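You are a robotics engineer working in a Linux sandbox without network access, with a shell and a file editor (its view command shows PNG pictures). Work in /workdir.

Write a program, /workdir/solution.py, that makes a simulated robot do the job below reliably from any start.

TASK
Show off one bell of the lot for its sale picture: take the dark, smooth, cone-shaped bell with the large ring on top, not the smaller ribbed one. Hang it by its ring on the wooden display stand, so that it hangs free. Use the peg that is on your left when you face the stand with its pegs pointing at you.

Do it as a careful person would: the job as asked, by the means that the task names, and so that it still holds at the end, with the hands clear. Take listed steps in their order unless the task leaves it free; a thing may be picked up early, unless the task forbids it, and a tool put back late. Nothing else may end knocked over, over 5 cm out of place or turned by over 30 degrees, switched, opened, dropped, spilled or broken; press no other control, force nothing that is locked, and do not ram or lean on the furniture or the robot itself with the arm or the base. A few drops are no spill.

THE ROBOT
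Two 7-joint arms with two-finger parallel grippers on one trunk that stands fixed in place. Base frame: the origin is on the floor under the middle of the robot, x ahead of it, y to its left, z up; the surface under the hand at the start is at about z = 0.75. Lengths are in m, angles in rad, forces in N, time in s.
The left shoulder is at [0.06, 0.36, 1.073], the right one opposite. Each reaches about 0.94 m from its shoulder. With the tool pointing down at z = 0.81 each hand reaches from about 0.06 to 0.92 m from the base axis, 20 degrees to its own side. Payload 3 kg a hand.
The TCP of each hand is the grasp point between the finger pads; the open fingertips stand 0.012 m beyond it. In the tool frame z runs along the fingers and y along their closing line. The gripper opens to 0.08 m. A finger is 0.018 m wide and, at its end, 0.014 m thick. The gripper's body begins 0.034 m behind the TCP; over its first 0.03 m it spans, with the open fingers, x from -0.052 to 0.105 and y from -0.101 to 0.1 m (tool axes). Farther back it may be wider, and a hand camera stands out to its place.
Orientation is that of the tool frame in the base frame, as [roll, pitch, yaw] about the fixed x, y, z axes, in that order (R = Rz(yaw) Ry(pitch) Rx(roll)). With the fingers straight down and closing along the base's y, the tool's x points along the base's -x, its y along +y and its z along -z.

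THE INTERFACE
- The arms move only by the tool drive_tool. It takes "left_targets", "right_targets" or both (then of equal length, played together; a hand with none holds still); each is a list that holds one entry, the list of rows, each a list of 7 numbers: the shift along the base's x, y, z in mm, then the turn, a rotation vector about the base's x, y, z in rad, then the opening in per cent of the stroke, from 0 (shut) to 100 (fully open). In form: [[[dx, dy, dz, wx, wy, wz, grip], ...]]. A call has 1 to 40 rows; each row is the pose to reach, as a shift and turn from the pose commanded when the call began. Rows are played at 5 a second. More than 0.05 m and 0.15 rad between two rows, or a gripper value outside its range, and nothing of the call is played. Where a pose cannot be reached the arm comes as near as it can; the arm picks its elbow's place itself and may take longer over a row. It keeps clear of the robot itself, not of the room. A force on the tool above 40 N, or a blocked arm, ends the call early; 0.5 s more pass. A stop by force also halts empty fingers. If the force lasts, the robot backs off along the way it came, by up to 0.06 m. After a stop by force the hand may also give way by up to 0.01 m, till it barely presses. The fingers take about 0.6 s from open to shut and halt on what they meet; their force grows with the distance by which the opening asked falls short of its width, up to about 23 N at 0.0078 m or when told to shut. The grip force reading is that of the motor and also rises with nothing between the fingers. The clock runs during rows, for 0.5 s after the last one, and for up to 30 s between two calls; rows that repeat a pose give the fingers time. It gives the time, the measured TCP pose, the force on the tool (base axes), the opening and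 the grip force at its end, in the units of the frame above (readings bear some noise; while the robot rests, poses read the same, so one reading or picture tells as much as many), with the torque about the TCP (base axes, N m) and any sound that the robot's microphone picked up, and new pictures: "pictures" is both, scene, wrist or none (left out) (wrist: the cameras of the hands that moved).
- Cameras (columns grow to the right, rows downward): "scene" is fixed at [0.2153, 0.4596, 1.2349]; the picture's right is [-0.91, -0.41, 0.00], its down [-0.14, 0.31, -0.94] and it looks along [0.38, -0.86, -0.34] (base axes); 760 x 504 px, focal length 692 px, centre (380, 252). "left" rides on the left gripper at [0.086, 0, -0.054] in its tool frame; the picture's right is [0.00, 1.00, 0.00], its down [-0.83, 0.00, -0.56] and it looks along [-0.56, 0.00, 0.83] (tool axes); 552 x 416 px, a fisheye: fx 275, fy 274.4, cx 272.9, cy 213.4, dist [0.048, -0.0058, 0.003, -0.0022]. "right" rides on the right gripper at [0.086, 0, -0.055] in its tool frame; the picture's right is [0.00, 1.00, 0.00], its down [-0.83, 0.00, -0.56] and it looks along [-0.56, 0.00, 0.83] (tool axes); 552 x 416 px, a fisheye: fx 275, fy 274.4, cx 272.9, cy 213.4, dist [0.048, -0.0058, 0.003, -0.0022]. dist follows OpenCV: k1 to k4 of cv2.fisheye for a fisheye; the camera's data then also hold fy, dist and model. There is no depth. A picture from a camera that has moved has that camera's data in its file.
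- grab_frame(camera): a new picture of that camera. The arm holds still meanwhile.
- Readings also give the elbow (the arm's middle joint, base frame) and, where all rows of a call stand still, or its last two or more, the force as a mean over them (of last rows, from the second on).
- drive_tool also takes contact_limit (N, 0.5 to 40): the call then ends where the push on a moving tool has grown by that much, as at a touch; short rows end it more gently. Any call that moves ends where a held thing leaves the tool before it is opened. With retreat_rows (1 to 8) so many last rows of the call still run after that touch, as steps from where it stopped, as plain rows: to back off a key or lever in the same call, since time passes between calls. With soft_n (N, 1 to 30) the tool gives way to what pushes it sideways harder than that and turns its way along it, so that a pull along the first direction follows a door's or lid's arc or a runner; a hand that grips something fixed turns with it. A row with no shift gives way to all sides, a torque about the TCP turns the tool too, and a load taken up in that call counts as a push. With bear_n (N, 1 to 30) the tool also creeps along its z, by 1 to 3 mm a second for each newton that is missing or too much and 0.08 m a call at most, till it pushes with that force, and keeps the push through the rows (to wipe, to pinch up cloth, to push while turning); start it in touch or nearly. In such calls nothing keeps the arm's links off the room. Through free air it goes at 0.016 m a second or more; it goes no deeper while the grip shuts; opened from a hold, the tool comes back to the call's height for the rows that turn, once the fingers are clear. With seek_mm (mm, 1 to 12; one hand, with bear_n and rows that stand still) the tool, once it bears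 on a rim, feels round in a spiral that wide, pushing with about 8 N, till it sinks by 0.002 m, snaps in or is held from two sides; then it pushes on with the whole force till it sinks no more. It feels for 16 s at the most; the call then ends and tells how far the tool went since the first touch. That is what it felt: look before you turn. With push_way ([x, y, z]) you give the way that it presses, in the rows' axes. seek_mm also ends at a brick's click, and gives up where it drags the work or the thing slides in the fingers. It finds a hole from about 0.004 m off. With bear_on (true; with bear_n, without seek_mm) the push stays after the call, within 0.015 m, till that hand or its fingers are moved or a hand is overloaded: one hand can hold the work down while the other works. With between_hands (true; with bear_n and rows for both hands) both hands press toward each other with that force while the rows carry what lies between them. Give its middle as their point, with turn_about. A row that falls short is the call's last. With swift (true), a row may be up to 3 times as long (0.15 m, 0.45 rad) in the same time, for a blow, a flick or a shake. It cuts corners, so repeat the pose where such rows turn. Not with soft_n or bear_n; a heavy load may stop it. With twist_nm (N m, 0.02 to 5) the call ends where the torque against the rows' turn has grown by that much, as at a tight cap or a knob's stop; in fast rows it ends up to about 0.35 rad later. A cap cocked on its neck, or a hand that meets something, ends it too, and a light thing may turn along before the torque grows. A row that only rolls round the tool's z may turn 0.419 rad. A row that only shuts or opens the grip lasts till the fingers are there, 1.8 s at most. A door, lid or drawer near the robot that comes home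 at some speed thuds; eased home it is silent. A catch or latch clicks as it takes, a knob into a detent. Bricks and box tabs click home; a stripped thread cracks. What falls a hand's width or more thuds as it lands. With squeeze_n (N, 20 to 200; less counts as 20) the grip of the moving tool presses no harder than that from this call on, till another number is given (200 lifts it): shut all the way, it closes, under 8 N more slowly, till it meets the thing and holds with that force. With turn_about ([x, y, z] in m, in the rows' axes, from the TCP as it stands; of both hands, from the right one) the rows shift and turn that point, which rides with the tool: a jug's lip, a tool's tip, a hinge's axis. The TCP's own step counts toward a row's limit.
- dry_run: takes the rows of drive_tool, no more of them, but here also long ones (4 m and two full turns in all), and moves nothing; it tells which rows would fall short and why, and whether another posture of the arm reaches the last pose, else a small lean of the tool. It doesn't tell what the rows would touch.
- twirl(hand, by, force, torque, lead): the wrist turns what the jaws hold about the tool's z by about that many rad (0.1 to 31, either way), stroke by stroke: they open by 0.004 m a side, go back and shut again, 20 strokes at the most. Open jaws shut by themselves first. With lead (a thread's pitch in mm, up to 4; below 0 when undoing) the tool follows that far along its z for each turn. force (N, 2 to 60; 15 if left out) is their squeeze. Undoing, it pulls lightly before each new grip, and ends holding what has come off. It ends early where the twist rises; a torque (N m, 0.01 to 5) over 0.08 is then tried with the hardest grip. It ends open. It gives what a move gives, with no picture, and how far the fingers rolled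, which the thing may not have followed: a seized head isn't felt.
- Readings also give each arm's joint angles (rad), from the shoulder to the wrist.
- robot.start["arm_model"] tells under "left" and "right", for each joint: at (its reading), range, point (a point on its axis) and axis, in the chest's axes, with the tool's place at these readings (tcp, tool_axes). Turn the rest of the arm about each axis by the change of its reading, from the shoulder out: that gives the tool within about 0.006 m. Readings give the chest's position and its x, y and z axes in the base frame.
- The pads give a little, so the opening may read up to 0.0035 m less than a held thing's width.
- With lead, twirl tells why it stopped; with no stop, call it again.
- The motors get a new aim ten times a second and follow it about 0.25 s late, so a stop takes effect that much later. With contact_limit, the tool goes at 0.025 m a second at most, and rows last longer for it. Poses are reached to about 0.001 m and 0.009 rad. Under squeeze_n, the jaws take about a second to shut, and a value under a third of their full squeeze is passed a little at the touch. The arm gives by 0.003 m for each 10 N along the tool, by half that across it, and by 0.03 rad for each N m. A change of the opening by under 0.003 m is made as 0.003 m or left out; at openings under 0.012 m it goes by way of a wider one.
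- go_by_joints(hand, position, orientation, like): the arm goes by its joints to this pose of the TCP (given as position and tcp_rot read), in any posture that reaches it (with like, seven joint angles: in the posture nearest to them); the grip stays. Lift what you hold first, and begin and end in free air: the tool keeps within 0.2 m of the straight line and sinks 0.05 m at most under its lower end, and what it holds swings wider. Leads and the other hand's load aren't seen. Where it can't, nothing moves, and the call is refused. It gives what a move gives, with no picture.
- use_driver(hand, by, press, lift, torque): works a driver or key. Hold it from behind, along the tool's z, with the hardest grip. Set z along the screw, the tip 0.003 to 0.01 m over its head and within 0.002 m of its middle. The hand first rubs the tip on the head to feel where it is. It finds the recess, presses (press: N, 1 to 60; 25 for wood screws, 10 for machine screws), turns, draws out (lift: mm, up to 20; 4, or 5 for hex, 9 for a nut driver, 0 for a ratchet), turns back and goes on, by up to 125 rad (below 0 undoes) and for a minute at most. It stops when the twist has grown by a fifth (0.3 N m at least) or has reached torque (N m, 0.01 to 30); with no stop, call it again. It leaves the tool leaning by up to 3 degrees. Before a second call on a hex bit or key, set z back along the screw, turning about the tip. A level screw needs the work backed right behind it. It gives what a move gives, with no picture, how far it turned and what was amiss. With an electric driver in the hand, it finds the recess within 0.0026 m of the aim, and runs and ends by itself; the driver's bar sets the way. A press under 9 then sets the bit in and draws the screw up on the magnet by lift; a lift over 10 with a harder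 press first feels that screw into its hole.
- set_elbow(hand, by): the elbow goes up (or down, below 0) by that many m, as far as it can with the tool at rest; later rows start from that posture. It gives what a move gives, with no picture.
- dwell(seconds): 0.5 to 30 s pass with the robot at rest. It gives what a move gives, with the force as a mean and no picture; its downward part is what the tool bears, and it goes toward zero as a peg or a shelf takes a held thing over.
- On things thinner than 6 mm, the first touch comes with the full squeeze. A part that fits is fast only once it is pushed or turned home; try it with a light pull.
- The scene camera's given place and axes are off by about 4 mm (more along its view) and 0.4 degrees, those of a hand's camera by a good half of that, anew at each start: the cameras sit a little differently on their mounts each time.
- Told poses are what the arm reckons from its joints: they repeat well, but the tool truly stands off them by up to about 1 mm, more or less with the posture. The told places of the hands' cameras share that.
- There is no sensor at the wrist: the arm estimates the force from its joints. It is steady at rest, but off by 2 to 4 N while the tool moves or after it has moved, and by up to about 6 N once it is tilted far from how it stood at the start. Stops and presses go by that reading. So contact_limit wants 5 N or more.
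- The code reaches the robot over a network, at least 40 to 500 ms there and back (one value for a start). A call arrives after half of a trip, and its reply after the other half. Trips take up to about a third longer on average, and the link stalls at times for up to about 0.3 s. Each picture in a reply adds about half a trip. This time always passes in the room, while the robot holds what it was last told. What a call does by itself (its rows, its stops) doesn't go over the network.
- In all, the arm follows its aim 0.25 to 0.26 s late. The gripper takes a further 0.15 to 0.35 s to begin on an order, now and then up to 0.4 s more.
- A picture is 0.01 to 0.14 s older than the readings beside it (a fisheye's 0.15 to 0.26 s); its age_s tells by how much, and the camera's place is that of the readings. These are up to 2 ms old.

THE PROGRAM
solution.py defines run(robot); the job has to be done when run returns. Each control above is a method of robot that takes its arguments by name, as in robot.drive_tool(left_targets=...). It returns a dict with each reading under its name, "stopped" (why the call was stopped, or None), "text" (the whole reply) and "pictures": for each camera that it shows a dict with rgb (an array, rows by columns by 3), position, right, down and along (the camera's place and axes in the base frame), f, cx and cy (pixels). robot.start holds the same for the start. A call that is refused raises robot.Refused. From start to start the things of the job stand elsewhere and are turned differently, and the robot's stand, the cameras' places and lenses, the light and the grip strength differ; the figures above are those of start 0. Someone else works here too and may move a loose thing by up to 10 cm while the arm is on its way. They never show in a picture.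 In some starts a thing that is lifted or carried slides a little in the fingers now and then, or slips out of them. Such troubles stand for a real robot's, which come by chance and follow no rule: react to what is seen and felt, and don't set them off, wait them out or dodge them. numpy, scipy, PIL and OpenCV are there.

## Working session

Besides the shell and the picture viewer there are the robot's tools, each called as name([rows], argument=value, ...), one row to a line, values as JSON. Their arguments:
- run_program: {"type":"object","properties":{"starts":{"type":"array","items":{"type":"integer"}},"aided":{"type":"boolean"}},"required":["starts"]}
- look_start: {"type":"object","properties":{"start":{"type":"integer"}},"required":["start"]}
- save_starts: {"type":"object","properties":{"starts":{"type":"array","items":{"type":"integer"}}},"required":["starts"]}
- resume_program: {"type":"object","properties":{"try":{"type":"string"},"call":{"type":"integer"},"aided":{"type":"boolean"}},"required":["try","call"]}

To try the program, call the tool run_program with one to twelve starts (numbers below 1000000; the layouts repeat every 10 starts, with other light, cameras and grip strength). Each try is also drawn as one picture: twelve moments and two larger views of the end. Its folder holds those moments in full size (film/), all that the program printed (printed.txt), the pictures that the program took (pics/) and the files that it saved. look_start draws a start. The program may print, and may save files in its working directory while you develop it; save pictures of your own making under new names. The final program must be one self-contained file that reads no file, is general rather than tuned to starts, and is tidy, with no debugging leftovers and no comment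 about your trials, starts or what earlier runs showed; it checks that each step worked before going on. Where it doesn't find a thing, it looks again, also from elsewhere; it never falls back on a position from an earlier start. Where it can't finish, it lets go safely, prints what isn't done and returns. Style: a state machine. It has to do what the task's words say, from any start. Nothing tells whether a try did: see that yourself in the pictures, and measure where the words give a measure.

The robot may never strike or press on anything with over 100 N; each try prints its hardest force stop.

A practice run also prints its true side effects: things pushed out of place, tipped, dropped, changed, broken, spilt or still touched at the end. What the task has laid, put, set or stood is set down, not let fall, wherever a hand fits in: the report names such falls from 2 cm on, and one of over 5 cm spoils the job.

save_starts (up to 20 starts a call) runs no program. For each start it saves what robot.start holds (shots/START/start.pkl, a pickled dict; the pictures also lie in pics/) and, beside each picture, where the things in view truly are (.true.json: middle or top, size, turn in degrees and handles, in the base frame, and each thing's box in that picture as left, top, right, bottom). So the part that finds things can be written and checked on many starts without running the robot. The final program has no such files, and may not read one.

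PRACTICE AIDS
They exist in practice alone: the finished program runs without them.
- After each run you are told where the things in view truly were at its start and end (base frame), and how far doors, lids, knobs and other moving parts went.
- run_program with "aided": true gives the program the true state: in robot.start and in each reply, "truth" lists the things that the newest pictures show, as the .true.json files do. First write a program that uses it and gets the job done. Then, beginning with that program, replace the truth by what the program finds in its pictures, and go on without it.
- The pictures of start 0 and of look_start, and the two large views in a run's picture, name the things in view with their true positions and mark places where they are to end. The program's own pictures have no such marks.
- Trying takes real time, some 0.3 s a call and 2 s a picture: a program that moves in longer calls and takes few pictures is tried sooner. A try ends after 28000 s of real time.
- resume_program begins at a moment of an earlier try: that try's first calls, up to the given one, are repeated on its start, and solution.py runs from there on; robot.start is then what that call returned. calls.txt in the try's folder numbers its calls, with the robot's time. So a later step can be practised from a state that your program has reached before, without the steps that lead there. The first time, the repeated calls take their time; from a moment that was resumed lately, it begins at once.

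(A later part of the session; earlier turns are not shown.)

```bash
cd /workdir && cat parts/80_job.py
```

```text
# ------------------------------------------------------------ state machine

class State(Enum):
    SURVEY = auto()      # find the stand
    SEARCH = auto()      # find the bell
    PLAN = auto()        # choose how to take it
    GRASP = auto()
    CARRY = auto()       # to the front of the peg
    THREAD = auto()
    RELEASE = auto()
    VERIFY = auto()      # see that it hangs
    SET_DOWN = auto()    # on a clear spot, to take it again in a better way
    RECOVER = auto()     # after a slip or a stop
    DONE = auto()
    GIVE_UP = auto()


class Job:
    """Each state is a method that does one step, checks it and names the next state."""

    MOST_STEPS = 250
    MOST_SETBACKS = 5    # in a row, without the bell having been lifted
    SURE = 0.70          # scores of fits: enough to know a thing by, and to follow a known one
    PLAUSIBLE = 0.45
    GLIMPSED = 0.28
    # Tool poses for overviews by the left arm, as x, y, z and yaw; the right arm mirrors them.
    OVERVIEWS = (
        [(0.36, 0.42, 1.12, 0.1), (0.36, 0.08, 1.12, -0.2), (0.64, -0.02, 1.06, -0.2), (0.70, 0.34, 1.06, -0.3)],
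        [(0.62, 0.45, 1.06, -1.4), (0.74, 0.12, 1.06, 1.2), (0.50, 0.00, 1.08, -1.3), (0.42, 0.25, 1.08, -2.6)])

    def __init__(self, robot):
        self.robot = robot
        readings = dict(robot.start)
        self.arms = [Arm(robot, side, readings) for side in ("left", "right")]
        self.views = []          # those that the map is carved from
        self.fresh = []          # those taken since the bell last moved
        self.stand = None        # where these two were last seen
        self.bell = None
        self.stand_found = False
        self.planner = None
        self.grasp = None
        self.held = None         # the bell's pose in the tool frame
        self.hang = None
        self.way_out = None      # a pose from which the hand can rise, while it is close among things
        self.shunned = []
        self.setbacks = 0
        self.trouble = "the attempts ran out"

    def run(self):
        steps = {State.SURVEY: self.survey, State.SEARCH: self.search, State.PLAN: self.plan,
                 State.GRASP: self.take, State.CARRY: self.carry, State.THREAD: self.thread,
                 State.RELEASE: self.release, State.VERIFY: self.verify, State.SET_DOWN: self.set_down,
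                 State.RECOVER: self.recover}
        state = State.SURVEY
        for _ in range(self.MOST_STEPS):
            if state in (State.DONE, State.GIVE_UP):
                break
            try:
                state = steps[state]()
            except Dropped:
                state = State.RECOVER
            except (Blocked, self.robot.Refused) as stop:
                state = self.setback(str(stop), State.RECOVER)
        self.finish(state is State.DONE)

    def setback(self, trouble, state):
        """Note what went wrong, and go on with state unless too much has."""
        self.trouble = trouble
        self.setbacks += 1
        return state if self.setbacks < self.MOST_SETBACKS else State.GIVE_UP

    # ---- getting about

    def travel(self, goal):
        """Take the working hand to goal, over whatever is on the table."""
        arm, path = self.arm, None
        if self.planner is not None:
            if self.planner.under_stand(arm.pose, hand_points(arm.opening, self.held)):
                self.withdraw()
            path = self.planner.route(arm, goal, self.held)
            if path is None:
                arm.raise_elbow()
                path = self.planner.route(arm, goal, self.held)
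        if path is not None:
            self.way_out = None
            arm.follow(path)
        elif self.held is None and goal.p[2] >= FREE_Z:    # up there, no map is needed
            if arm.pose.p[2] < FREE_Z - 0.01:
                arm.move(Pose([*arm.pose.p[:2], FREE_Z], arm.pose.R))
            arm.move(goal)
        else:
            raise Blocked("there is no clear way for the arm")

    def straighten(self):
        """Give the empty working arm the elbow-up posture that the plans count on."""
        if self.arm.twisted:
            self.travel(self.arm.rest)
            self.arm.untwist()
        self.arm.raise_elbow()

    def make_way(self, pose):
        """Before a short move among things, see that the arm's links will stay clear of them."""
        path = line(self.arm.pose, pose, 0.02)
        if not self.planner.can_follow(self.arm, path, 0.025):
            self.arm.raise_elbow()
            if not self.planner.can_follow(self.arm, path, 0.003):
                raise Blocked("the arm would touch something")

    def withdraw(self):
        if self.way_out is not None:
            way_out, self.way_out = self.way_out, None
            self.arm.move(way_out, 0.015)

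    def use(self, arm):
        """Make arm the working one, with the other at rest and its own camera calibrated."""
        if arm is not self.arm:
            self.travel(self.arm.rest)
            self.arm = arm
        if self.stand_found and not arm.calibrated:
            self.calibrate()

    def look_from(self, poses):
        """Take a picture from each of the poses that can be got to."""
        views = []
        self.straighten()
        for pose in itertools.compress(poses, self.arm.solve(poses)[1]):
            if self.planner is None or self.planner.route(self.arm, pose) is not None:
                self.travel(pose)
                views.append(self.arm.look())
        self.views = self.views[-24:] + views
        self.fresh = self.fresh[-8:] + views
        return views

    def overview(self, number):
        sign = self.arm.sign
        self.look_from([Pose([x, sign * y, z], tool_axes(sign * yaw)) for x, y, z, yaw in self.OVERVIEWS[number]])

    def look_round(self, point, height, turns, back=0.0):
        """Look down at point from several sides, from height or as much higher as the things there need."""
        arm, poses = self.arm, []
        for yaw in arm.bearing(point) + np.array(turns):
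            place = np.r_[point[:2], height] - back * turn(yaw * Z) @ X
            place += (np.clip(arm.span(place), 0.37, 0.775) - arm.span(place)) * turn(arm.bearing(place) * Z) @ X
            pose = Pose(place, tool_axes(yaw))
            if self.planner is not None:
                pose.p[2] = max(height, self.planner.hover_height(arm, pose))
            poses.append(pose)
        return self.look_from(poses)

    def look_from_above(self, point):
        """Look straight down from both sides of point, with the hand leaning outward under its camera."""
        bearing = self.arm.bearing(point)
        out, side = turn(bearing * Z).T[:2]
        axes = tool_axes(bearing + math.pi, -0.6 * side)
        self.look_from([Pose(np.r_[point[:2], 1.0] - 0.03 * out + way * side, axes) for way in (-0.1, 0.1)])

    def look_from_low(self, point):
        self.look_round(point, TABLE_Z + 0.13, (2.4, 0.8, -0.8, -2.4), back=0.05)

    def remap(self, bell=None):
        self.planner = Planner(self.arms, TableMap(self.views, self.stand, bell))

    # ---- the stand

    def calibrate(self):
        """Fit the stand, and with it the mount of the working hand's camera."""
        earlier = [view for view in self.fresh if view.mount is self.arm.mount]
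        views = self.look_round(self.stand.p, FREE_Z, (-1.3, 0, 1.3), back=0.06)
        rough = find_stand(views)
        if rough is not None:
            before = self.arm.mount.copy()
            level = Pose([*rough.pose.p[:2], TABLE_Z], turn(math.atan2(rough.pose.R[1, 0], rough.pose.R[0, 0]) * Z))
            fit = fit_pose(STAND, level, views + earlier, [0.01, 0.01, 0.0004, 0.001, 0.001, 0.1], (12, 8, 5, 3, 2, 2),
                           calibrate=not self.arm.calibrated)
            if stand_support(fit) > self.SURE and peg_support(fit.pose, views) > self.PLAUSIBLE:
                self.stand, self.stand_found, self.arm.calibrated = fit.pose, True, True
                self.remap()
                return
            self.arm.mount[:] = before
        self.stand_found = False
        raise Blocked("the stand with its pegs could not be made out")

    def survey(self):
        for arm in self.arms:
            self.arm = arm
            self.travel(arm.rest)
        self.arm, self.planner, self.fresh = self.arms[0], None, []
        for number, arm in itertools.product(range(len(self.OVERVIEWS)), self.arms[::-1 if self.setbacks % 2 else 1]):
            self.use(arm)
            self.overview(number)
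            fit = find_stand(self.fresh)
            if fit is not None and stand_support(fit) > self.PLAUSIBLE:
                self.stand = fit.pose
                self.calibrate()
                return State.SEARCH
        return self.setback("the display stand was not found", State.SURVEY)

    def stand_in(self, view):
        """The stand as this view from nearby shows it, or None if it is not where it was."""
        def hidden(_, points):
            bell = view.tool @ self.held
            return BELL.blocks(bell.local(view.camera.p), bell.local(points))

        fit = fit_pose(STAND, self.stand, [view], [0.003, 0.003, 0.001, 0.003, 0.003, 0.02], (8, 5, 3, 2),
                       hidden if self.held is not None else None)
        return fit.pose if stand_support(fit) > self.PLAUSIBLE else None

    # ---- the bell

    def inspect(self, spot):
        """Look closely at what may be the bell, with the arm that is better placed. Gives its pose, or None."""
        self.use(min(self.arms, key=lambda arm: arm.effort(spot) - 0.15 * (arm is self.arm)))
        views = self.look_round(spot, TABLE_Z + 0.15, (1.5, 0, -1.5))
        if len(views) < 3:
            views += self.look_round(spot, TABLE_Z + 0.15, (2.5, -2.5))
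        spot = np.r_[spot[:2], floor_under(spot, self.stand)]
        fit = bell_at(spot, views, self.stand)
        if fit is None or not is_dark(fit.pose.apply(BELL.BODY_MIDDLE), views):
            return None
        if bell_score(fit) < 0.85 and len(views) >= 3:
            fit = max(fit, propped_bell_at(spot, views, self.stand), key=bell_score)
        # Seen from the side the cone will do, for the ring may lie on something dark.
        sure = bell_score(fit) > self.SURE or not is_upright(fit.pose) and fit.support[BELL.CONE] > 0.78
        return fit.pose.shifted(max(0, TABLE_Z - fit.pose.p[2]) * Z) if sure else None

    def candidates(self, least):
        """Places within reach that may hold the bell; better matches and those near its last place first."""
        rated = []
        for spot in dark_spots(self.fresh, self.planner.table):
            fit = bell_at(spot, self.fresh, self.stand) if min(arm.span(spot) for arm in self.arms) < 0.93 else None
            if fit is not None:
                nearness = 0 if self.bell is None else ramp(np.linalg.norm((spot - self.bell.p)[:2]), 0.25, 0.08)
                rated.append((bell_score(fit) + 0.2 * nearness, fit.pose.apply(BELL.BODY_MIDDLE)))
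        return [spot for merit, spot in sorted(rated, key=lambda entry: -entry[0]) if merit > least]

    def search_rounds(self):
        """Look from ever more places; after each look, tell how good a match is worth a closer one."""
        if not self.fresh and self.bell is not None:
            self.look_round(self.bell.p, FREE_Z, (1.0, -1.0), back=0.05)
        yield 0.72
        arms = sorted(self.arms, key=lambda arm: arm is not self.arm)
        for number, least in enumerate((0.62, self.PLAUSIBLE)):
            for arm in arms:
                self.use(arm)
                self.overview(number)
                yield least

    def search(self):
        if not self.stand_found:
            return State.SURVEY
        others = []
        for least in self.search_rounds():
            spots = [spot for spot in self.candidates(least)
                     if all(np.linalg.norm(spot - other) > 0.012 for other in others)]
            for spot in spots[:3]:
                bell = self.inspect(spot)
                if bell is not None:
                    self.bell = bell
                    return State.PLAN
                others.append(spot)
            if self.hanging_bell(self.fresh) is not None:
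                return State.VERIFY
        self.fresh = []
        return self.setback("the bell with the large ring was not found", State.SEARCH)

    def plan(self):
        """Choose a grasp. Where there seems to be little room, more views show how much there truly is."""
        for easy, more_views in ((2.0, self.look_from_above), (3.5, self.look_from_low), (np.inf, None)):
            self.remap(self.bell)
            self.grasp = self.planner.grasp(self.bell, self.shunned)
            if more_views is None or self.grasp is not None and self.grasp.cost < easy:
                break
            more_views(self.bell.p)
        if self.grasp is not None:
            return State.GRASP
        self.fresh = []
        return self.setback("the hand cannot get at the bell", State.SEARCH)

    def bell_in_hand(self, view):
        """The held bell's pose in the tool frame, allowing for a slide or a twist in the fingers; or None."""
        bell, tool = view.tool @ self.held, view.tool
        guesses = [bell.turned(swing * tool.R[:, 1], tool.p).shifted(-slide * Z)
                   for slide in (0, 0.004, 0.008) for swing in (0, -0.25, 0.25)]
        if self.grasp.grip is Grip.RIM:
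            guesses += [bell.turned(twist * tool.R[:, 2], tool.p) for twist in (-0.5, -0.25, 0.25, 0.5)]
        best = None
        for guess in guesses:
            fit = fit_pose(BELL, guess, [view], [0.003] * 3 + [0.15] * 3, (9, 6, 4, 3, 2))
            best = max(best or fit, fit, key=held_score)
            if held_score(best) > 0.9:
                break
        return tool.inverse() @ best.pose if held_score(best) > self.PLAUSIBLE else None

    def check_hold(self):
        """Measure how the bell sits in the fingers. Gives the view, and whether the hold is good."""
        view, grip = self.arm.look(), self.grasp.grip
        held = self.bell_in_hand(view)
        if held is None and judge(BELL, view.tool @ self.held, [view]).seen[BELL.CONE] < 30:
            held = self.held    # the fingers hide it, so their width alone tells
        if held is not None:
            self.held = held
        return view, held is not None and grip.least < self.arm.width < grip.most

    def take(self):
        """Come down in steps, following the bell in the pictures, then grip it and check the hold."""
        _, arm, grip, move, _ = self.grasp
        self.use(arm)
        arm.opening = grip.opening
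        self.straighten()
        self.travel(move.entry)
        self.fresh = []
        self.shunned.append(move.tool)
        self.make_way(move.tool)
        self.way_out = move.entry
        bell, tool, way = self.bell, move.tool, move.entry.p - move.tool.p
        for distance in (np.linalg.norm(way), 0.03, 0.012, 0.0):
            arm.move(tool.shifted(distance * unit(way)), 0.01, contact_limit=10)
            fit = fit_pose(BELL, bell, [arm.look()], [0.002, 0.002, 0.0005, 0.02, 0.02, 0.08], (8, 5, 3, 2),
                           behind_stand(self.stand))
            shift = fit.pose.apply(BELL.BODY_MIDDLE) - self.bell.apply(BELL.BODY_MIDDLE)
            if held_score(fit) < self.GLIMPSED or np.linalg.norm(shift) > 0.005:
                self.withdraw()
                return self.setback("the bell was not where it had been seen", State.SEARCH)
            if held_score(fit) > self.PLAUSIBLE:
                bell, tool = fit.pose, move.tool.shifted(shift * [1, 1, 0])
        arm.close_fingers()
        self.held = arm.pose.inverse() @ bell
        self.held.p[1] -= self.held.apply(BELL.RIM_MIDDLE if grip is Grip.RIM else BELL.RING_MIDDLE)[1]
        if grip is not Grip.RIM and arm.width < Grip.RING_EDGES.least:
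            self.held = face_on(self.held)
            self.grasp = self.grasp._replace(grip=Grip.RING_FACES, goal=Goal.STAND)
        if not (arm.gripping and self.check_hold()[1]):
            self.let_go(grip.opening)
            self.withdraw()
            return self.setback("the fingers did not get a good hold of the bell", State.SEARCH)
        arm.holding = True
        self.shunned.pop()
        self.setbacks = 0
        return State.CARRY if self.grasp.goal is Goal.HANG else State.SET_DOWN

    def set_down(self):
        arm, grip = self.arm, self.grasp.grip
        goals = [Goal.LIE] if self.grasp.goal is Goal.LIE else [Goal.STAND, Goal.LIE]
        for _ in range(3):
            moves = (self.planner.set_down(arm, self.held, grip, arm.pose, goal) for goal in goals)
            move = next(filter(None, moves), None)
            if move is None:
                raise Blocked("there is no clear spot to set the bell down on")
            planned = self.held
            self.travel(move.tool.shifted(0.016 * unit(move.entry.p - move.tool.p)))
            self.check_hold()
            if np.linalg.norm(self.held.apply(BELL.BODY_MIDDLE) - planned.apply(BELL.BODY_MIDDLE)) < 0.002:
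                break
        self.make_way(move.tool)
        self.way_out = move.entry
        with contextlib.suppress(Blocked):    # a touch on the table ends the way down
            arm.move(move.tool, 0.005, contact_limit=7)
        self.let_go(grip.opening)
        self.withdraw()
        return State.SEARCH

    def let_go(self, opening):
        if self.held is not None:
            self.bell, self.held, self.fresh = self.arm.pose @ self.held, None, []
        self.arm.set_fingers(opening)

    # ---- the peg

    def peg_miss(self, bell):
        """The depth of the bell's ring along the peg, and how far the ring's middle is off the peg's axis."""
        along = unit(STAND.PEG_ROOT - STAND.PEG_TIP)
        ring = self.stand.local(bell.apply(BELL.RING_MIDDLE)) - STAND.PEG_TIP
        return ring @ along, ring - (ring @ along) * along

    def carry(self):
        for _ in range(4):
            self.hang = self.planner.hang(self.arm, self.held)
            if self.hang is None:
                break
            planned = self.held
            self.travel(self.hang.entry)
            view, good = self.check_hold()
            stand = self.stand_in(view)
            if stand is None:
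                self.calibrate()
                continue
            self.stand = stand
            if not good:
                break
            if np.abs(self.held.R - planned.R).max() < 0.2:
                return State.THREAD
        return self.setback("the ring could not be lined up with the peg", State.SET_DOWN)

    def thread(self):
        """Put the ring over the peg's tip, see that it is on, then slide it along and lower it."""
        arm = self.arm
        aimed, over_tip, seated = (at_peg(self.stand, self.hang.tool.R, self.held, depth)
                                   for depth in (-0.018, 0.010, PEG_SEAT))
        self.make_way(seated)
        self.way_out = arm.pose
        arm.follow(polyline([arm.pose, aimed, over_tip], 0.0075))
        view, good = self.check_hold()
        stand, miss = self.stand_in(view), self.peg_miss(arm.pose @ self.held)[1]
        if not good or stand is None or np.linalg.norm(stand.p - self.stand.p) > 0.004 or np.linalg.norm(miss) > 0.0042:
            self.withdraw()
            return self.setback("the peg did not go through the ring", State.CARRY)
        seated = at_peg(self.stand, self.hang.tool.R, self.held, PEG_SEAT)
        self.way_out = arm.pose.shifted(0.055 * Z)
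        arm.follow(polyline([arm.pose, seated, seated.shifted((0.001 - RING_PLAY) * Z)], 0.005))
        return State.RELEASE

    def release(self):
        self.way_out = self.arm.pose.shifted(0.055 * Z)
        self.let_go(0.022)
        self.arm.set_fingers(Grip.RING_EDGES.opening)
        self.withdraw()
        return State.VERIFY

    def hanging_bell(self, views):
        """The Fit of a bell that hangs by its ring on the left peg in these views, or None."""
        hidden = behind_stand(self.stand)
        views = views_of(self.stand.apply(STAND.peg_point(PEG_SEAT) - 0.025 * Z), views, hidden, 3)
        if not views:
            return None
        start = self.stand.apply(STAND.PEG_TIP) - RING_PLAY * Z - BELL.RING_MIDDLE
        poses = [Pose(start, self.stand.R @ turn((math.pi / 2 + swing) * Z)) for swing in (0, -0.5, 0.5)]
        shifts = (STAND.peg_point(np.arange(0, 0.047, 0.002)) - STAND.PEG_TIP) @ self.stand.R.T
        fit = max((fit_pose(BELL, pose, views, [0.002] * 3 + [0.1, 0.1, 0.3], (5, 3, 2), hidden)
                   for pose in match_outline(poses, shifts, views)), key=held_score)
        depth, miss = self.peg_miss(fit.pose)
        on_peg = depth > 0.001 and np.linalg.norm(miss + RING_PLAY * Z) < 0.004 and is_upright(fit.pose)
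        return fit if on_peg and held_score(fit) > 0.55 else None

    def verify(self):
        self.arm.wait(2.0)
        if self.hanging_bell([self.arm.look()]) is not None:
            return State.DONE
        self.calibrate()
        peg = self.stand.apply(STAND.peg_point(PEG_SEAT))
        front = wrap(math.atan2(self.stand.R[1, 1], self.stand.R[0, 1]) - self.arm.bearing(peg))
        views = self.look_round(peg, peg[2] + 0.06, front + np.array([-0.9, 0, 0.9]))
        return State.DONE if self.hanging_bell(views) is not None else State.SEARCH

    # ---- when things go wrong

    def recover(self):
        arm = self.arm
        arm.wait(1.0)
        if self.held is not None and arm.gripping:
            arm.holding = True
            self.withdraw()
            self.check_hold()
            return State.SET_DOWN
        at_the_peg = self.held is not None and np.linalg.norm(self.peg_miss(arm.pose @ self.held)[1]) < 0.01
        self.let_go(min(STROKE, arm.width + 0.01))
        self.withdraw()
        arm.opening = max(arm.opening, Grip.RING_EDGES.opening)
        self.fresh = []
        return State.VERIFY if at_the_peg else State.SEARCH

    def lower_and_let_go(self):
        """Leave the held bell on whatever is under it."""
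        start = self.arm.pose
        points = start.apply(hand_points(self.arm.opening, self.held))
        gap = self.planner.table.above(points, 0, everything=True).min()
        with contextlib.suppress(Blocked):
            self.arm.move(start.shifted(-max(0, gap) * Z), 0.01, contact_limit=7)
        self.let_go(self.grasp.grip.opening)
        self.arm.move(start, 0.015)

    def finish(self, done):
        """Leave the hand empty and clear of everything, and tell how it went."""
        mishaps = Blocked, Dropped, self.robot.Refused
        with contextlib.suppress(*mishaps):
            self.withdraw()
        for put_away in (self.set_down, self.lower_and_let_go):
            if self.held is not None:
                with contextlib.suppress(*mishaps):
                    put_away()
        with contextlib.suppress(*mishaps):
            self.travel(self.arm.rest)
        print("The bell hangs by its ring on the left peg." if done
              else f"Not done: the bell does not hang on the left peg, because {self.trouble}.")


def run(robot):
    Job(robot).run()
```

run_program(starts=[100,101,102,103,104,105,106,107,108,109])

```text
start 100: the program ran to its end; ended at 384 s after 170 calls; force stops 0; side effects: none; picture: runs/029_start100/film.png
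truly, at the start (base frame, m): ring top bell middle [0.756, -0.051, 0.774], turned 89.0 degrees; left peg of the display stand top [0.464, -0.335, 0.939], turned 34.0 degrees; display stand middle [0.505, -0.306, 0.849], turned 34.0 degrees; postal scale tare button middle [0.544, -0.585, 0.769], slid to -0.0 (shut 0.0, open 0.002); postal scale middle [0.63, -0.53, 0.759], turned -90.0 degrees; tiny chain bell middle [0.675, -0.083, 0.756], turned to 0.0 degrees (shut 0.0, open 360.0); tiny string bell middle [0.663, 0.055, 0.761], turned to 0.1 degrees (shut 0.0, open 360.0); pen middle [0.565, -0.675, 0.755], turned -30.0 degrees
truly, at the end (base frame, m): ring top bell middle [0.464, -0.333, 0.921], turned 31.0 degrees; left peg of the display stand top [0.465, -0.335, 0.939], turned 34.0 degrees; display stand middle [0.506, -0.306, 0.849], turned 34.0 degrees; postal scale tare button middle [0.544, -0.585, 0.769], slid to -0.0 (shut 0.0, open 0.002); large poly bag middle [0.612, 0.394, 0.752]; ball can lid middle [0.779, 0.485, 0.957], turned -55.0 degrees
truly, parts that move: postal scale tare button slides from 0 (shut) to 2 (open) mm: -0 at the start, -0 to -0 on the way, -0 at the end; tiny chain bell turns from 0 (shut) to 360 (open) degrees: 0 at the start, 0 to 0 on the way, 0 at the end; tiny string bell turns from 0 (shut) to 360 (open) degrees: 0.1 at the start, 0.1 to 0.1 on the way, 0.1 at the end; mini cow bell clip jaw turns from 0 (shut) to 32 (open) degrees: -0 at the start, -0 to -0 on the way, -0 at the end; mini cow bell clip turns from -55 (shut) to 55 (open) degrees: -0.6 at the start, -0.6 to -0.6 on the way, -0.6 at the end; mini cow bell clip jaw turns from 0 (shut) to 32 (open) degrees: -0 at the start, -0 to -0 on the way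, -0 at the end; mini cow bell clip turns from -55 (shut) to 55 (open) degrees: -0.6 at the start, -0.6 to -0.6 on the way, -0.6 at the end; small chain bell turns from 0 (shut) to 360 (open) degrees: -0.2 at the start, -0.2 to -0.2 on the way, -0.2 at the end
The bell hangs by its ring on the left peg.

start 101: the program ran to its end; ended at 105 s after 50 calls; force stops 0; side effects: none; picture: runs/029_start101/film.png
truly, at the start (base frame, m): ring top bell middle [0.902, 0.158, 0.774], turned 83.0 degrees; left peg of the display stand top [0.578, -0.152, 0.939], turned 114.0 degrees; tiny string bell middle [0.613, 0.154, 0.761], turned to 0.1 degrees (shut 0.0, open 360.0); display stand middle [0.556, -0.107, 0.849], turned 114.0 degrees; small string bell middle [0.74, 0.215, 0.764], turned to -3.0 degrees (shut 0.0, open 360.0); tiny chain bell middle [0.625, 0.017, 0.756], turned to 0.0 degrees (shut 0.0, open 360.0); mini cow bell clip jaw middle [0.754, 0.001, 0.793], turned to -0.0 degrees (shut 0.0, open 32.0); totem pole bell middle [0.817, 0.099, 0.802], turned -69.0 degrees; mini cow bell clip middle [0.759, 0.002, 0.787], turned to -0.6 degrees (shut -55.0, open 55.0); ribbed bell middle [0.755, 0.047, 0.766], turned -42.0 degrees; brass turtle middle [0.583, 0.361, 0.757], turned -50.0 degrees; mini cow bell clip jaw middle [0.772, -0.036, 0.793], turned to -0.0 degrees (shut 0.0, open 32.0); postal scale middle [0.58, -0.43, 0.759], turned -90.0 degrees; mini cow bell middle [0.757, 0.001, 0.762], turned -81.0 degrees; mini cow bell clip middle [0.777, -0.035, 0.787], turned to -0.6 degrees (shut -55.0, open 55.0); small chain bell middle [0.676, -0.081, 0.756], turned to -0.2 degrees (shut 0.0, open 360.0)
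truly, at the end (base frame, m): ring top bell middle [0.576, -0.153, 0.922], turned 115.0 degrees; left peg of the display stand top [0.578, -0.153, 0.939], turned 114.0 degrees; postal scale tare button middle [0.494, -0.485, 0.769], slid to -0.0 (shut 0.0, open 0.002); pen middle [0.515, -0.575, 0.755], turned -30.0 degrees; postal scale middle [0.58, -0.43, 0.759], turned -90.0 degrees; large poly bag middle [0.563, 0.494, 0.752]; brass turtle middle [0.583, 0.361, 0.757], turned -50.0 degrees; tennis ball middle [0.73, 0.583, 0.918], turned -90.0 degrees
truly, parts that move: tiny string bell turns from 0 (shut) to 360 (open) degrees: 0.1 at the start, 0.1 to 0.1 on the way, 0.1 at the end; small string bell turns from 0 (shut) to 360 (open) degrees: -3 at the start, -3 to -3 on the way, -3 at the end; tiny chain bell turns from 0 (shut) to 360 (open) degrees: 0 at the start, 0 to 0 on the way, 0 at the end; mini cow bell clip jaw turns from 0 (shut) to 32 (open) degrees: -0 at the start, -0 to -0 on the way, -0 at the end; mini cow bell clip turns from -55 (shut) to 55 (open) degrees: -0.6 at the start, -0.6 to -0.6 on the way, -0.6 at the end; mini cow bell clip jaw turns from 0 (shut) to 32 (open) degrees: -0 at the start, -0 to -0 on the way, -0 at the end; mini cow bell clip turns from -55 (shut) to 55 (open) degrees: -0.6 at the start, -0.6 to -0.6 on the way, -0.6 at the end; small chain bell turns from 0 (shut) to 360 (open) degrees: -0.2 at the start, -0.2 to -0.2 on the way, -0.2 at the end
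The bell hangs by its ring on the left peg.

start 102: the program ran to its end; ended at 107 s after 51 calls; force stops 0; side effects: none; picture: runs/029_start102/film.png
truly, at the start (base frame, m): ring top bell middle [0.743, 0.054, 0.774], turned 94.0 degrees; left peg of the display stand top [0.434, -0.011, 0.939], turned 47.0 degrees; postal scale middle [0.58, -0.48, 0.759], turned -90.0 degrees; postal scale tare button middle [0.494, -0.535, 0.769], slid to -0.0 (shut 0.0, open 0.002); brass turtle middle [0.583, 0.311, 0.757], turned -50.0 degrees; tiny string bell middle [0.613, 0.105, 0.761], turned to 0.1 degrees (shut 0.0, open 360.0); display stand middle [0.467, 0.027, 0.849], turned 47.0 degrees; tiny string bell clapper middle [0.6, 0.111, 0.755], turned to 0.1 degrees (shut -26.0, open 26.0); small chain bell clapper middle [0.663, -0.134, 0.753], turned to 0.0 degrees (shut -26.0, open 26.0); makeup brush middle [0.74, -0.37, 0.766], turned -10.0 degrees; small chain bell middle [0.676, -0.131, 0.756], turned to -0.2 degrees (shut 0.0, open 360.0); medium chain bell clapper middle [0.736, -0.155, 0.754], turned to 0.0 degrees (shut -25.0, open 25.0); medium chain bell middle [0.75, -0.153, 0.757], turned to -1.3 degrees (shut 0.0, open 360.0); bead chain middle [0.792, -0.227, 0.758], turned -90.0 degrees; small string bell clapper middle [0.727, 0.172, 0.756], turned to -5.7 degrees (shut -28.0, open 28.0); small string bell middle [0.74, 0.165, 0.764], turned to -3.0 degrees (shut 0.0, open 360.0)
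truly, at the end (base frame, m): ring top bell middle [0.433, -0.01, 0.922], turned -136.0 degrees; left peg of the display stand top [0.434, -0.011, 0.939], turned 47.0 degrees; postal scale tare button middle [0.494, -0.535, 0.769], slid to -0.0 (shut 0.0, open 0.002); large poly bag middle [0.562, 0.444, 0.752]; postal scale middle [0.58, -0.48, 0.759], turned -90.0 degrees; tennis ball middle [0.73, 0.533, 0.918], turned -90.0 degrees; pen middle [0.515, -0.625, 0.755], turned -30.0 degrees; brass turtle middle [0.583, 0.311, 0.757], turned -50.0 degrees; brass fish middle [0.569, 0.613, 0.757], turned -70.0 degrees
truly, parts that move: postal scale tare button slides from 0 (shut) to 2 (open) mm: -0 at the start, -0 to -0 on the way, -0 at the end; tiny string bell turns from 0 (shut) to 360 (open) degrees: 0.1 at the start, 0.1 to 0.1 on the way, 0.1 at the end; tiny string bell clapper turns from -26 (shut) to 26 (open) degrees: 0.1 at the start, 0.1 to 0.1 on the way, 0.1 at the end; small chain bell clapper turns from -26 (shut) to 26 (open) degrees: 0 at the start, 0 to 0 on the way, 0 at the end; small chain bell turns from 0 (shut) to 360 (open) degrees: -0.2 at the start, -0.2 to -0.2 on the way, -0.2 at the end; medium chain bell clapper turns from -25 (shut) to 25 (open) degrees: 0 at the start, 0 to 0 on the way, 0 at the end; medium chain bell turns from 0 (shut) to 360 (open) degrees: -1.3 at the start, -1.3 to -1.3 on the way, -1.3 at the end; small string bell clapper turns from -28 (shut) to 28 (open) degrees: -5.7 at the start, -5.7 to -5.7 on the way, -5.7 at the end
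The bell hangs by its ring on the left peg.

start 103: the program ran to its end; ended at 329 s after 141 calls; force stops 0; side effects: none; picture: runs/029_start103/film.png
truly, at the start (base frame, m): ring top bell middle [0.843, 0.142, 0.774], turned 69.0 degrees; left peg of the display stand top [0.504, 0.054, 0.939], turned -24.0 degrees; brass turtle middle [0.583, 0.311, 0.757], turned -50.0 degrees; ball can lid middle [0.729, 0.535, 0.957], turned -55.0 degrees; small chain bell middle [0.676, -0.131, 0.756], turned to -0.2 degrees (shut 0.0, open 360.0); tennis ball middle [0.73, 0.533, 0.918], turned -90.0 degrees; mini cow bell clip jaw middle [0.772, -0.086, 0.793], turned to -0.0 degrees (shut 0.0, open 32.0); mini cow bell clip jaw middle [0.754, -0.049, 0.793], turned to -0.0 degrees (shut 0.0, open 32.0); tiny chain bell middle [0.625, -0.033, 0.756], turned to 0.0 degrees (shut 0.0, open 360.0); display stand middle [0.55, 0.035, 0.849], turned -24.0 degrees; mini cow bell clip middle [0.777, -0.085, 0.787], turned to -0.6 degrees (shut -55.0, open 55.0); tiny string bell middle [0.613, 0.104, 0.761], turned to 0.1 degrees (shut 0.0, open 360.0); tiny string bell clapper middle [0.6, 0.111, 0.755], turned to 0.1 degrees (shut -26.0, open 26.0); mini cow bell clip middle [0.759, -0.048, 0.787], turned to -0.6 degrees (shut -55.0, open 55.0); medium chain bell middle [0.75, -0.153, 0.757], turned to -1.3 degrees (shut 0.0, open 360.0); large poly bag middle [0.563, 0.444, 0.752]
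truly, at the end (base frame, m): ring top bell middle [0.505, 0.056, 0.922], turned 157.0 degrees; left peg of the display stand top [0.504, 0.054, 0.939], turned -24.0 degrees; postal scale tare button middle [0.494, -0.535, 0.769], slid to -0.0 (shut 0.0, open 0.002); ball can lid middle [0.729, 0.535, 0.957], turned -55.0 degrees; large poly bag middle [0.563, 0.444, 0.752]; postal scale middle [0.58, -0.48, 0.759], turned -90.0 degrees; tennis ball middle [0.73, 0.533, 0.918], turned -90.0 degrees; pen middle [0.515, -0.625, 0.755], turned -30.0 degrees; brass turtle middle [0.583, 0.311, 0.757], turned -50.0 degrees; brass fish middle [0.569, 0.612, 0.757], turned -70.0 degrees
truly, parts that move: small chain bell turns from 0 (shut) to 360 (open) degrees: -0.2 at the start, -0.2 to -0.2 on the way, -0.2 at the end; mini cow bell clip jaw turns from 0 (shut) to 32 (open) degrees: -0 at the start, -0 to -0 on the way, -0 at the end; mini cow bell clip jaw turns from 0 (shut) to 32 (open) degrees: -0 at the start, -0 to -0 on the way, -0 at the end; tiny chain bell turns from 0 (shut) to 360 (open) degrees: 0 at the start, 0 to 0 on the way, 0 at the end; mini cow bell clip turns from -55 (shut) to 55 (open) degrees: -0.6 at the start, -0.6 to -0.6 on the way, -0.6 at the end; tiny string bell turns from 0 (shut) to 360 (open) degrees: 0.1 at the start, 0.1 to 0.1 on the way, 0.1 at the end; tiny string bell clapper turns from -26 (shut) to 26 (open) degrees: 0.1 at the start, 0.1 to 0.1 on the way, 0.1 at the end; mini cow bell clip turns from -55 (shut) to 55 (open) degrees: -0.6 at the start, -0.6 to -0.6 on the way, -0.6 at the end
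The bell hangs by its ring on the left peg.

start 104: the program ran to its end; ended at 214 s after 84 calls; force stops 0; side effects: none; picture: runs/029_start104/film.png
truly, at the start (base frame, m): ring top bell middle [0.895, 0.129, 0.774], turned -90.0 degrees; left peg of the display stand top [0.45, 0.034, 0.939], turned 41.0 degrees; ball can lid middle [0.729, 0.535, 0.957], turned -55.0 degrees; tennis ball middle [0.73, 0.533, 0.918], turned -90.0 degrees; brass turtle middle [0.583, 0.311, 0.757], turned -50.0 degrees; small chain bell middle [0.676, -0.131, 0.756], turned to -0.2 degrees (shut 0.0, open 360.0); tiny chain bell middle [0.625, -0.033, 0.756], turned to 0.0 degrees (shut 0.0, open 360.0); display stand middle [0.487, 0.068, 0.849], turned 41.0 degrees; large poly bag middle [0.563, 0.444, 0.752]; tennis ball can middle [0.729, 0.535, 0.854], turned -55.0 degrees; iron frog figurine middle [0.698, 0.44, 0.767], turned -120.0 degrees; medium chain bell middle [0.75, -0.153, 0.757], turned to -1.3 degrees (shut 0.0, open 360.0); postal scale middle [0.58, -0.48, 0.759], turned -90.0 degrees; tiny string bell middle [0.613, 0.104, 0.761], turned to 0.1 degrees (shut 0.0, open 360.0); mini cow bell clip jaw middle [0.772, -0.086, 0.793], turned to -0.0 degrees (shut 0.0, open 32.0); mini cow bell clip jaw middle [0.754, -0.049, 0.793], turned to -0.0 degrees (shut 0.0, open 32.0)
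truly, at the end (base frame, m): ring top bell middle [0.45, 0.034, 0.922], turned -142.0 degrees; left peg of the display stand top [0.45, 0.034, 0.939], turned 41.0 degrees; postal scale tare button middle [0.494, -0.535, 0.769], slid to -0.0 (shut 0.0, open 0.002); ball can lid middle [0.729, 0.535, 0.957], turned -55.0 degrees; large poly bag middle [0.563, 0.444, 0.752]; postal scale middle [0.58, -0.48, 0.759], turned -90.0 degrees; tennis ball middle [0.73, 0.533, 0.918], turned -90.0 degrees; pen middle [0.515, -0.625, 0.755], turned -30.0 degrees; brass turtle middle [0.583, 0.311, 0.757], turned -50.0 degrees
truly, parts that move: small chain bell turns from 0 (shut) to 360 (open) degrees: -0.2 at the start, -0.2 to -0.2 on the way, -0.2 at the end; tiny chain bell turns from 0 (shut) to 360 (open) degrees: 0 at the start, 0 to 0 on the way, 0 at the end; medium chain bell turns from 0 (shut) to 360 (open) degrees: -1.3 at the start, -1.3 to -1.3 on the way, -1.3 at the end; tiny string bell turns from 0 (shut) to 360 (open) degrees: 0.1 at the start, 0.1 to 0.1 on the way, 0.1 at the end; mini cow bell clip jaw turns from 0 (shut) to 32 (open) degrees: -0 at the start, -0 to -0 on the way, -0 at the end; mini cow bell clip jaw turns from 0 (shut) to 32 (open) degrees: -0 at the start, -0 to -0 on the way, -0 at the end; mini cow bell clip turns from -55 (shut) to 55 (open) degrees: -0.6 at the start, -0.6 to -0.6 on the way, -0.6 at the end; mini cow bell clip turns from -55 (shut) to 55 (open) degrees: -0.6 at the start, -0.6 to -0.6 on the way, -0.6 at the end
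The bell hangs by its ring on the left peg.

start 105: the program ran to its end; ended at 173 s after 80 calls; force stops 0; side effects: none; picture: runs/029_start105/film.png
truly, at the start (base frame, m): ring top bell middle [0.867, -0.264, 0.774], turned -130.0 degrees; left peg of the display stand top [0.461, 0.012, 0.939], turned -7.0 degrees; display stand middle [0.511, 0.007, 0.849], turned -7.0 degrees; tiny string bell middle [0.613, 0.055, 0.761], turned to 0.1 degrees (shut 0.0, open 360.0); tiny string bell clapper middle [0.6, 0.061, 0.755], turned to 0.1 degrees (shut -26.0, open 26.0); small string bell middle [0.74, 0.115, 0.764], turned to -3.0 degrees (shut 0.0, open 360.0); small string bell clapper middle [0.727, 0.122, 0.756], turned to -5.7 degrees (shut -28.0, open 28.0); brass turtle middle [0.583, 0.261, 0.757], turned -50.0 degrees; totem pole bell middle [0.817, -0.001, 0.802], turned -69.0 degrees; tiny chain bell middle [0.625, -0.083, 0.756], turned to 0.0 degrees (shut 0.0, open 360.0); mini cow bell clip jaw middle [0.754, -0.099, 0.793], turned to -0.0 degrees (shut 0.0, open 32.0); ribbed bell middle [0.755, -0.053, 0.766], turned -42.0 degrees; mini cow bell clip middle [0.759, -0.098, 0.787], turned to -0.6 degrees (shut -55.0, open 55.0); small chain bell middle [0.676, -0.181, 0.756], turned to -0.2 degrees (shut 0.0, open 360.0); medium string bell middle [0.856, 0.158, 0.765], turned to -0.1 degrees (shut 0.0, open 360.0); postal scale middle [0.58, -0.53, 0.759], turned -90.0 degrees
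truly, at the end (base frame, m): ring top bell middle [0.461, 0.013, 0.922], turned 173.0 degrees; left peg of the display stand top [0.461, 0.012, 0.939], turned -7.0 degrees; postal scale tare button middle [0.494, -0.585, 0.769], slid to -0.0 (shut 0.0, open 0.002); ball can lid middle [0.729, 0.485, 0.957], turned -55.0 degrees; large poly bag middle [0.562, 0.394, 0.752]; tennis ball middle [0.73, 0.483, 0.918], turned -90.0 degrees; postal scale middle [0.58, -0.53, 0.759], turned -90.0 degrees; brass fish middle [0.569, 0.563, 0.757], turned -70.0 degrees; poly bag with a brass fish middle [0.571, 0.564, 0.755]
truly, parts that move: tiny string bell turns from 0 (shut) to 360 (open) degrees: 0.1 at the start, 0.1 to 0.1 on the way, 0.1 at the end; tiny string bell clapper turns from -26 (shut) to 26 (open) degrees: 0.1 at the start, 0.1 to 0.1 on the way, 0.1 at the end; small string bell turns from 0 (shut) to 360 (open) degrees: -3 at the start, -3 to -3 on the way, -3 at the end; small string bell clapper turns from -28 (shut) to 28 (open) degrees: -5.7 at the start, -5.7 to -5.7 on the way, -5.7 at the end; tiny chain bell turns from 0 (shut) to 360 (open) degrees: 0 at the start, 0 to 0 on the way, 0 at the end; mini cow bell clip jaw turns from 0 (shut) to 32 (open) degrees: -0 at the start, -0 to -0 on the way, -0 at the end; mini cow bell clip turns from -55 (shut) to 55 (open) degrees: -0.6 at the start, -0.6 to -0.6 on the way, -0.6 at the end; small chain bell turns from 0 (shut) to 360 (open) degrees: -0.2 at the start, -0.2 to -0.2 on the way, -0.2 at the end
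The bell hangs by its ring on the left peg.

start 106: the program ran to its end; ended at 1422 s after 608 calls; force stops 0; side effects: ring bell on the floor; picture: runs/029_start106/film.png
truly, at the start (base frame, m): ring top bell middle [0.77, 0.202, 0.774], turned -93.0 degrees; left peg of the display stand top [0.429, -0.057, 0.939], turned -43.0 degrees; small chain bell middle [0.676, -0.131, 0.756], turned to -0.2 degrees (shut 0.0, open 360.0); small chain bell clapper middle [0.663, -0.134, 0.753], turned to 0.0 degrees (shut -26.0, open 26.0); medium chain bell clapper middle [0.736, -0.155, 0.754], turned to 0.0 degrees (shut -25.0, open 25.0); medium chain bell middle [0.75, -0.153, 0.757], turned to -1.3 degrees (shut 0.0, open 360.0); brass turtle middle [0.583, 0.311, 0.757], turned -50.0 degrees; mini cow bell clip jaw middle [0.772, -0.086, 0.793], turned to -0.0 degrees (shut 0.0, open 32.0); large chain bell middle [0.783, -0.176, 0.759], turned to 0.3 degrees (shut 0.0, open 360.0); bead chain middle [0.792, -0.227, 0.758], turned -90.0 degrees; mini cow bell clip middle [0.777, -0.085, 0.787], turned to -0.6 degrees (shut -55.0, open 55.0); mini cow bell clip jaw middle [0.754, -0.049, 0.793], turned to -0.0 degrees (shut 0.0, open 32.0); mini cow bell clip middle [0.759, -0.048, 0.787], turned to -0.6 degrees (shut -55.0, open 55.0); flower handle bell middle [0.819, -0.118, 0.804], turned -86.0 degrees; tiny string bell middle [0.613, 0.104, 0.761], turned to 0.1 degrees (shut 0.0, open 360.0); makeup brush middle [0.74, -0.37, 0.766], turned -10.0 degrees
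truly, at the end (base frame, m): left peg of the display stand top [0.43, -0.057, 0.939], turned -43.0 degrees; postal scale tare button middle [0.494, -0.535, 0.769], slid to -0.0 (shut 0.0, open 0.002); ball can lid middle [0.729, 0.535, 0.957], turned -55.0 degrees; large poly bag middle [0.563, 0.444, 0.752]; postal scale middle [0.58, -0.48, 0.759], turned -90.0 degrees; tennis ball middle [0.73, 0.533, 0.918], turned -90.0 degrees; pen middle [0.515, -0.625, 0.755], turned -30.0 degrees; brass turtle middle [0.583, 0.311, 0.757], turned -50.0 degrees
truly, parts that move: small chain bell turns from 0 (shut) to 360 (open) degrees: -0.2 at the start, -0.2 to -0.2 on the way, -0.2 at the end; small chain bell clapper turns from -26 (shut) to 26 (open) degrees: 0 at the start, 0 to 0 on the way, 0 at the end; medium chain bell clapper turns from -25 (shut) to 25 (open) degrees: 0 at the start, 0 to 0 on the way, 0 at the end; medium chain bell turns from 0 (shut) to 360 (open) degrees: -1.3 at the start, -1.3 to -1.3 on the way, -1.3 at the end; mini cow bell clip jaw turns from 0 (shut) to 32 (open) degrees: -0 at the start, -0 to -0 on the way, -0 at the end; large chain bell turns from 0 (shut) to 360 (open) degrees: 0.3 at the start, 0.3 to 0.3 on the way, 0.3 at the end; mini cow bell clip turns from -55 (shut) to 55 (open) degrees: -0.6 at the start, -0.6 to -0.6 on the way, -0.6 at the end; mini cow bell clip jaw turns from 0 (shut) to 32 (open) degrees: -0 at the start, -0 to -0 on the way, -0 at the end
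Not done: the bell does not hang on the left peg, because the bell with the large ring was not found.

start 107: the program ran to its end; ended at 389 s after 150 calls; force stops 0; side effects: none; picture: runs/029_start107/film.png
truly, at the start (base frame, m): ring top bell middle [0.843, 0.061, 0.774], turned 98.0 degrees; left peg of the display stand top [0.623, -0.074, 0.939], turned 104.0 degrees; display stand middle [0.609, -0.026, 0.849], turned 104.0 degrees; postal scale tare button middle [0.644, -0.285, 0.769], slid to -0.0 (shut 0.0, open 0.002); tiny string bell middle [0.763, 0.354, 0.761], turned to 0.1 degrees (shut 0.0, open 360.0); tiny chain bell middle [0.775, 0.217, 0.756], turned to 0.0 degrees (shut 0.0, open 360.0); postal scale middle [0.73, -0.23, 0.759], turned -90.0 degrees
truly, at the end (base frame, m): ring top bell middle [0.62, -0.076, 0.922], turned 146.0 degrees; left peg of the display stand top [0.623, -0.074, 0.939], turned 105.0 degrees
truly, parts that move: postal scale tare button slides from 0 (shut) to 2 (open) mm: -0 at the start, -0 to -0 on the way, -0 at the end; tiny string bell turns from 0 (shut) to 360 (open) degrees: 0.1 at the start, 0.1 to 0.1 on the way, 0.1 at the end; tiny chain bell turns from 0 (shut) to 360 (open) degrees: 0 at the start, 0 to 0 on the way, 0 at the end; small chain bell clapper turns from -26 (shut) to 26 (open) degrees: 0 at the start, 0 to 0 on the way, 0 at the end; small chain bell turns from 0 (shut) to 360 (open) degrees: -0.2 at the start, -0.2 to -0.2 on the way, -0.2 at the end; medium chain bell clapper turns from -25 (shut) to 25 (open) degrees: 0 at the start, 0 to 0 on the way, 0 at the end; medium chain bell turns from 0 (shut) to 360 (open) degrees: -1.3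 at the start, -1.3 to -1.3 on the way, -1.3 at the end; mini cow bell clip jaw turns from 0 (shut) to 32 (open) degrees: -0 at the start, -0 to -0 on the way, -0 at the end
The bell hangs by its ring on the left peg.

start 108: the program ran to its end; ended at 101 s after 48 calls; force stops 0; side effects: none; picture: runs/029_start108/film.png
truly, at the start (base frame, m): ring top bell middle [0.701, 0.081, 0.774], turned -123.0 degrees; left peg of the display stand top [0.545, -0.069, 0.939], turned -107.0 degrees; ball can lid middle [0.729, 0.585, 0.957], turned -55.0 degrees; display stand middle [0.532, -0.117, 0.849], turned -107.0 degrees; tennis ball middle [0.73, 0.583, 0.918], turned -90.0 degrees; brass turtle middle [0.583, 0.361, 0.757], turned -50.0 degrees; small string bell middle [0.74, 0.215, 0.764], turned to -3.0 degrees (shut 0.0, open 360.0); tiny string bell middle [0.613, 0.155, 0.761], turned to 0.1 degrees (shut 0.0, open 360.0); postal scale middle [0.58, -0.43, 0.759], turned -90.0 degrees; tiny string bell clapper middle [0.6, 0.161, 0.755], turned to 0.1 degrees (shut -26.0, open 26.0); postal scale tare button middle [0.494, -0.485, 0.769], slid to -0.0 (shut 0.0, open 0.002); iron frog figurine middle [0.698, 0.49, 0.767], turned -120.0 degrees; tennis ball can middle [0.729, 0.585, 0.854], turned -55.0 degrees; iron horse figurine middle [0.807, 0.499, 0.792], turned -78.0 degrees; large poly bag middle [0.562, 0.494, 0.752]; bamboo lid middle [0.933, 0.496, 0.892], turned -80.0 degrees
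truly, at the end (base frame, m): ring top bell middle [0.548, -0.069, 0.921], turned -108.0 degrees; left peg of the display stand top [0.545, -0.069, 0.939], turned -107.0 degrees; postal scale tare button middle [0.494, -0.485, 0.769], slid to -0.0 (shut 0.0, open 0.002); pen middle [0.515, -0.575, 0.755], turned -30.0 degrees; postal scale middle [0.58, -0.43, 0.759], turned -90.0 degrees; large poly bag middle [0.562, 0.494, 0.752]; brass turtle middle [0.583, 0.361, 0.757], turned -50.0 degrees; tennis ball middle [0.73, 0.583, 0.918], turned -90.0 degrees
truly, parts that move: small string bell turns from 0 (shut) to 360 (open) degrees: -3 at the start, -3 to -3 on the way, -3 at the end; tiny string bell turns from 0 (shut) to 360 (open) degrees: 0.1 at the start, 0.1 to 0.1 on the way, 0.1 at the end; tiny string bell clapper turns from -26 (shut) to 26 (open) degrees: 0.1 at the start, 0.1 to 0.1 on the way, 0.1 at the end; postal scale tare button slides from 0 (shut) to 2 (open) mm: -0 at the start, -0 to -0 on the way, -0 at the end; small chain bell turns from 0 (shut) to 360 (open) degrees: -0.2 at the start, -0.2 to -0.2 on the way, -0.2 at the end; mini cow bell clip jaw turns from 0 (shut) to 32 (open) degrees: -0 at the start, -0 to -0 on the way, -0 at the end; mini cow bell clip jaw turns from 0 (shut) to 32 (open) degrees: -0 at the start, -0 to -0 on the way, -0 at the end; mini cow bell clip turns from -55 (shut) to 55 (open) degrees: -0.6 at the start, -0.6 to -0.6 on the way, -0.6 at the end
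The bell hangs by its ring on the left peg.

start 109: the program ran to its end; ended at 98 s after 47 calls; force stops 0; side effects: none; picture: runs/029_start109/film.png
truly, at the start (base frame, m): ring top bell middle [0.784, 0.141, 0.774], turned 107.0 degrees; left peg of the display stand top [0.587, 0.045, 0.939], turned -115.0 degrees; display stand middle [0.567, -0.001, 0.849], turned -115.0 degrees; small chain bell middle [0.676, -0.131, 0.756], turned to -0.2 degrees (shut 0.0, open 360.0); tiny chain bell middle [0.625, -0.033, 0.756], turned to 0.0 degrees (shut 0.0, open 360.0); mini cow bell clip jaw middle [0.772, -0.086, 0.793], turned to -0.0 degrees (shut 0.0, open 32.0); mini cow bell clip jaw middle [0.754, -0.049, 0.793], turned to -0.0 degrees (shut 0.0, open 32.0); medium chain bell middle [0.75, -0.153, 0.757], turned to -1.3 degrees (shut 0.0, open 360.0); mini cow bell clip middle [0.759, -0.048, 0.787], turned to -0.6 degrees (shut -55.0, open 55.0); ball can lid middle [0.729, 0.535, 0.957], turned -55.0 degrees; large chain bell middle [0.783, -0.176, 0.759], turned to 0.3 degrees (shut 0.0, open 360.0); mini cow bell middle [0.775, -0.085, 0.762], turned -83.0 degrees; brass turtle middle [0.583, 0.311, 0.757], turned -50.0 degrees; mini cow bell middle [0.757, -0.049, 0.762], turned -81.0 degrees; tennis ball middle [0.73, 0.533, 0.918], turned -90.0 degrees; bead chain middle [0.792, -0.227, 0.758], turned -90.0 degrees
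truly, at the end (base frame, m): ring top bell middle [0.589, 0.044, 0.922], turned 63.0 degrees; left peg of the display stand top [0.587, 0.045, 0.939], turned -115.0 degrees; postal scale tare button middle [0.494, -0.535, 0.769], slid to -0.0 (shut 0.0, open 0.002); ball can lid middle [0.729, 0.535, 0.957], turned -55.0 degrees; large poly bag middle [0.563, 0.444, 0.752]; postal scale middle [0.58, -0.48, 0.759], turned -90.0 degrees; pen middle [0.515, -0.625, 0.755], turned -30.0 degrees; tennis ball middle [0.73, 0.533, 0.918], turned -90.0 degrees; brass turtle middle [0.583, 0.311, 0.757], turned -50.0 degrees
truly, parts that move: small chain bell turns from 0 (shut) to 360 (open) degrees: -0.2 at the start, -0.2 to -0.2 on the way, -0.2 at the end; tiny chain bell turns from 0 (shut) to 360 (open) degrees: 0 at the start, 0 to 0 on the way, 0 at the end; mini cow bell clip jaw turns from 0 (shut) to 32 (open) degrees: -0 at the start, -0 to -0 on the way, -0 at the end; mini cow bell clip jaw turns from 0 (shut) to 32 (open) degrees: -0 at the start, -0 to -0 on the way, -0 at the end; medium chain bell turns from 0 (shut) to 360 (open) degrees: -1.3 at the start, -1.3 to -1.3 on the way, -1.3 at the end; mini cow bell clip turns from -55 (shut) to 55 (open) degrees: -0.6 at the start, -0.6 to -0.6 on the way, -0.6 at the end; large chain bell turns from 0 (shut) to 360 (open) degrees: 0.3 at the start, 0.3 to 0.3 on the way, 0.3 at the end; postal scale tare button slides from 0 (shut) to 2 (open) mm: -0 at the start, -0 to -0 on the way, -0 at the end
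The bell hangs by its ring on the left peg.
```

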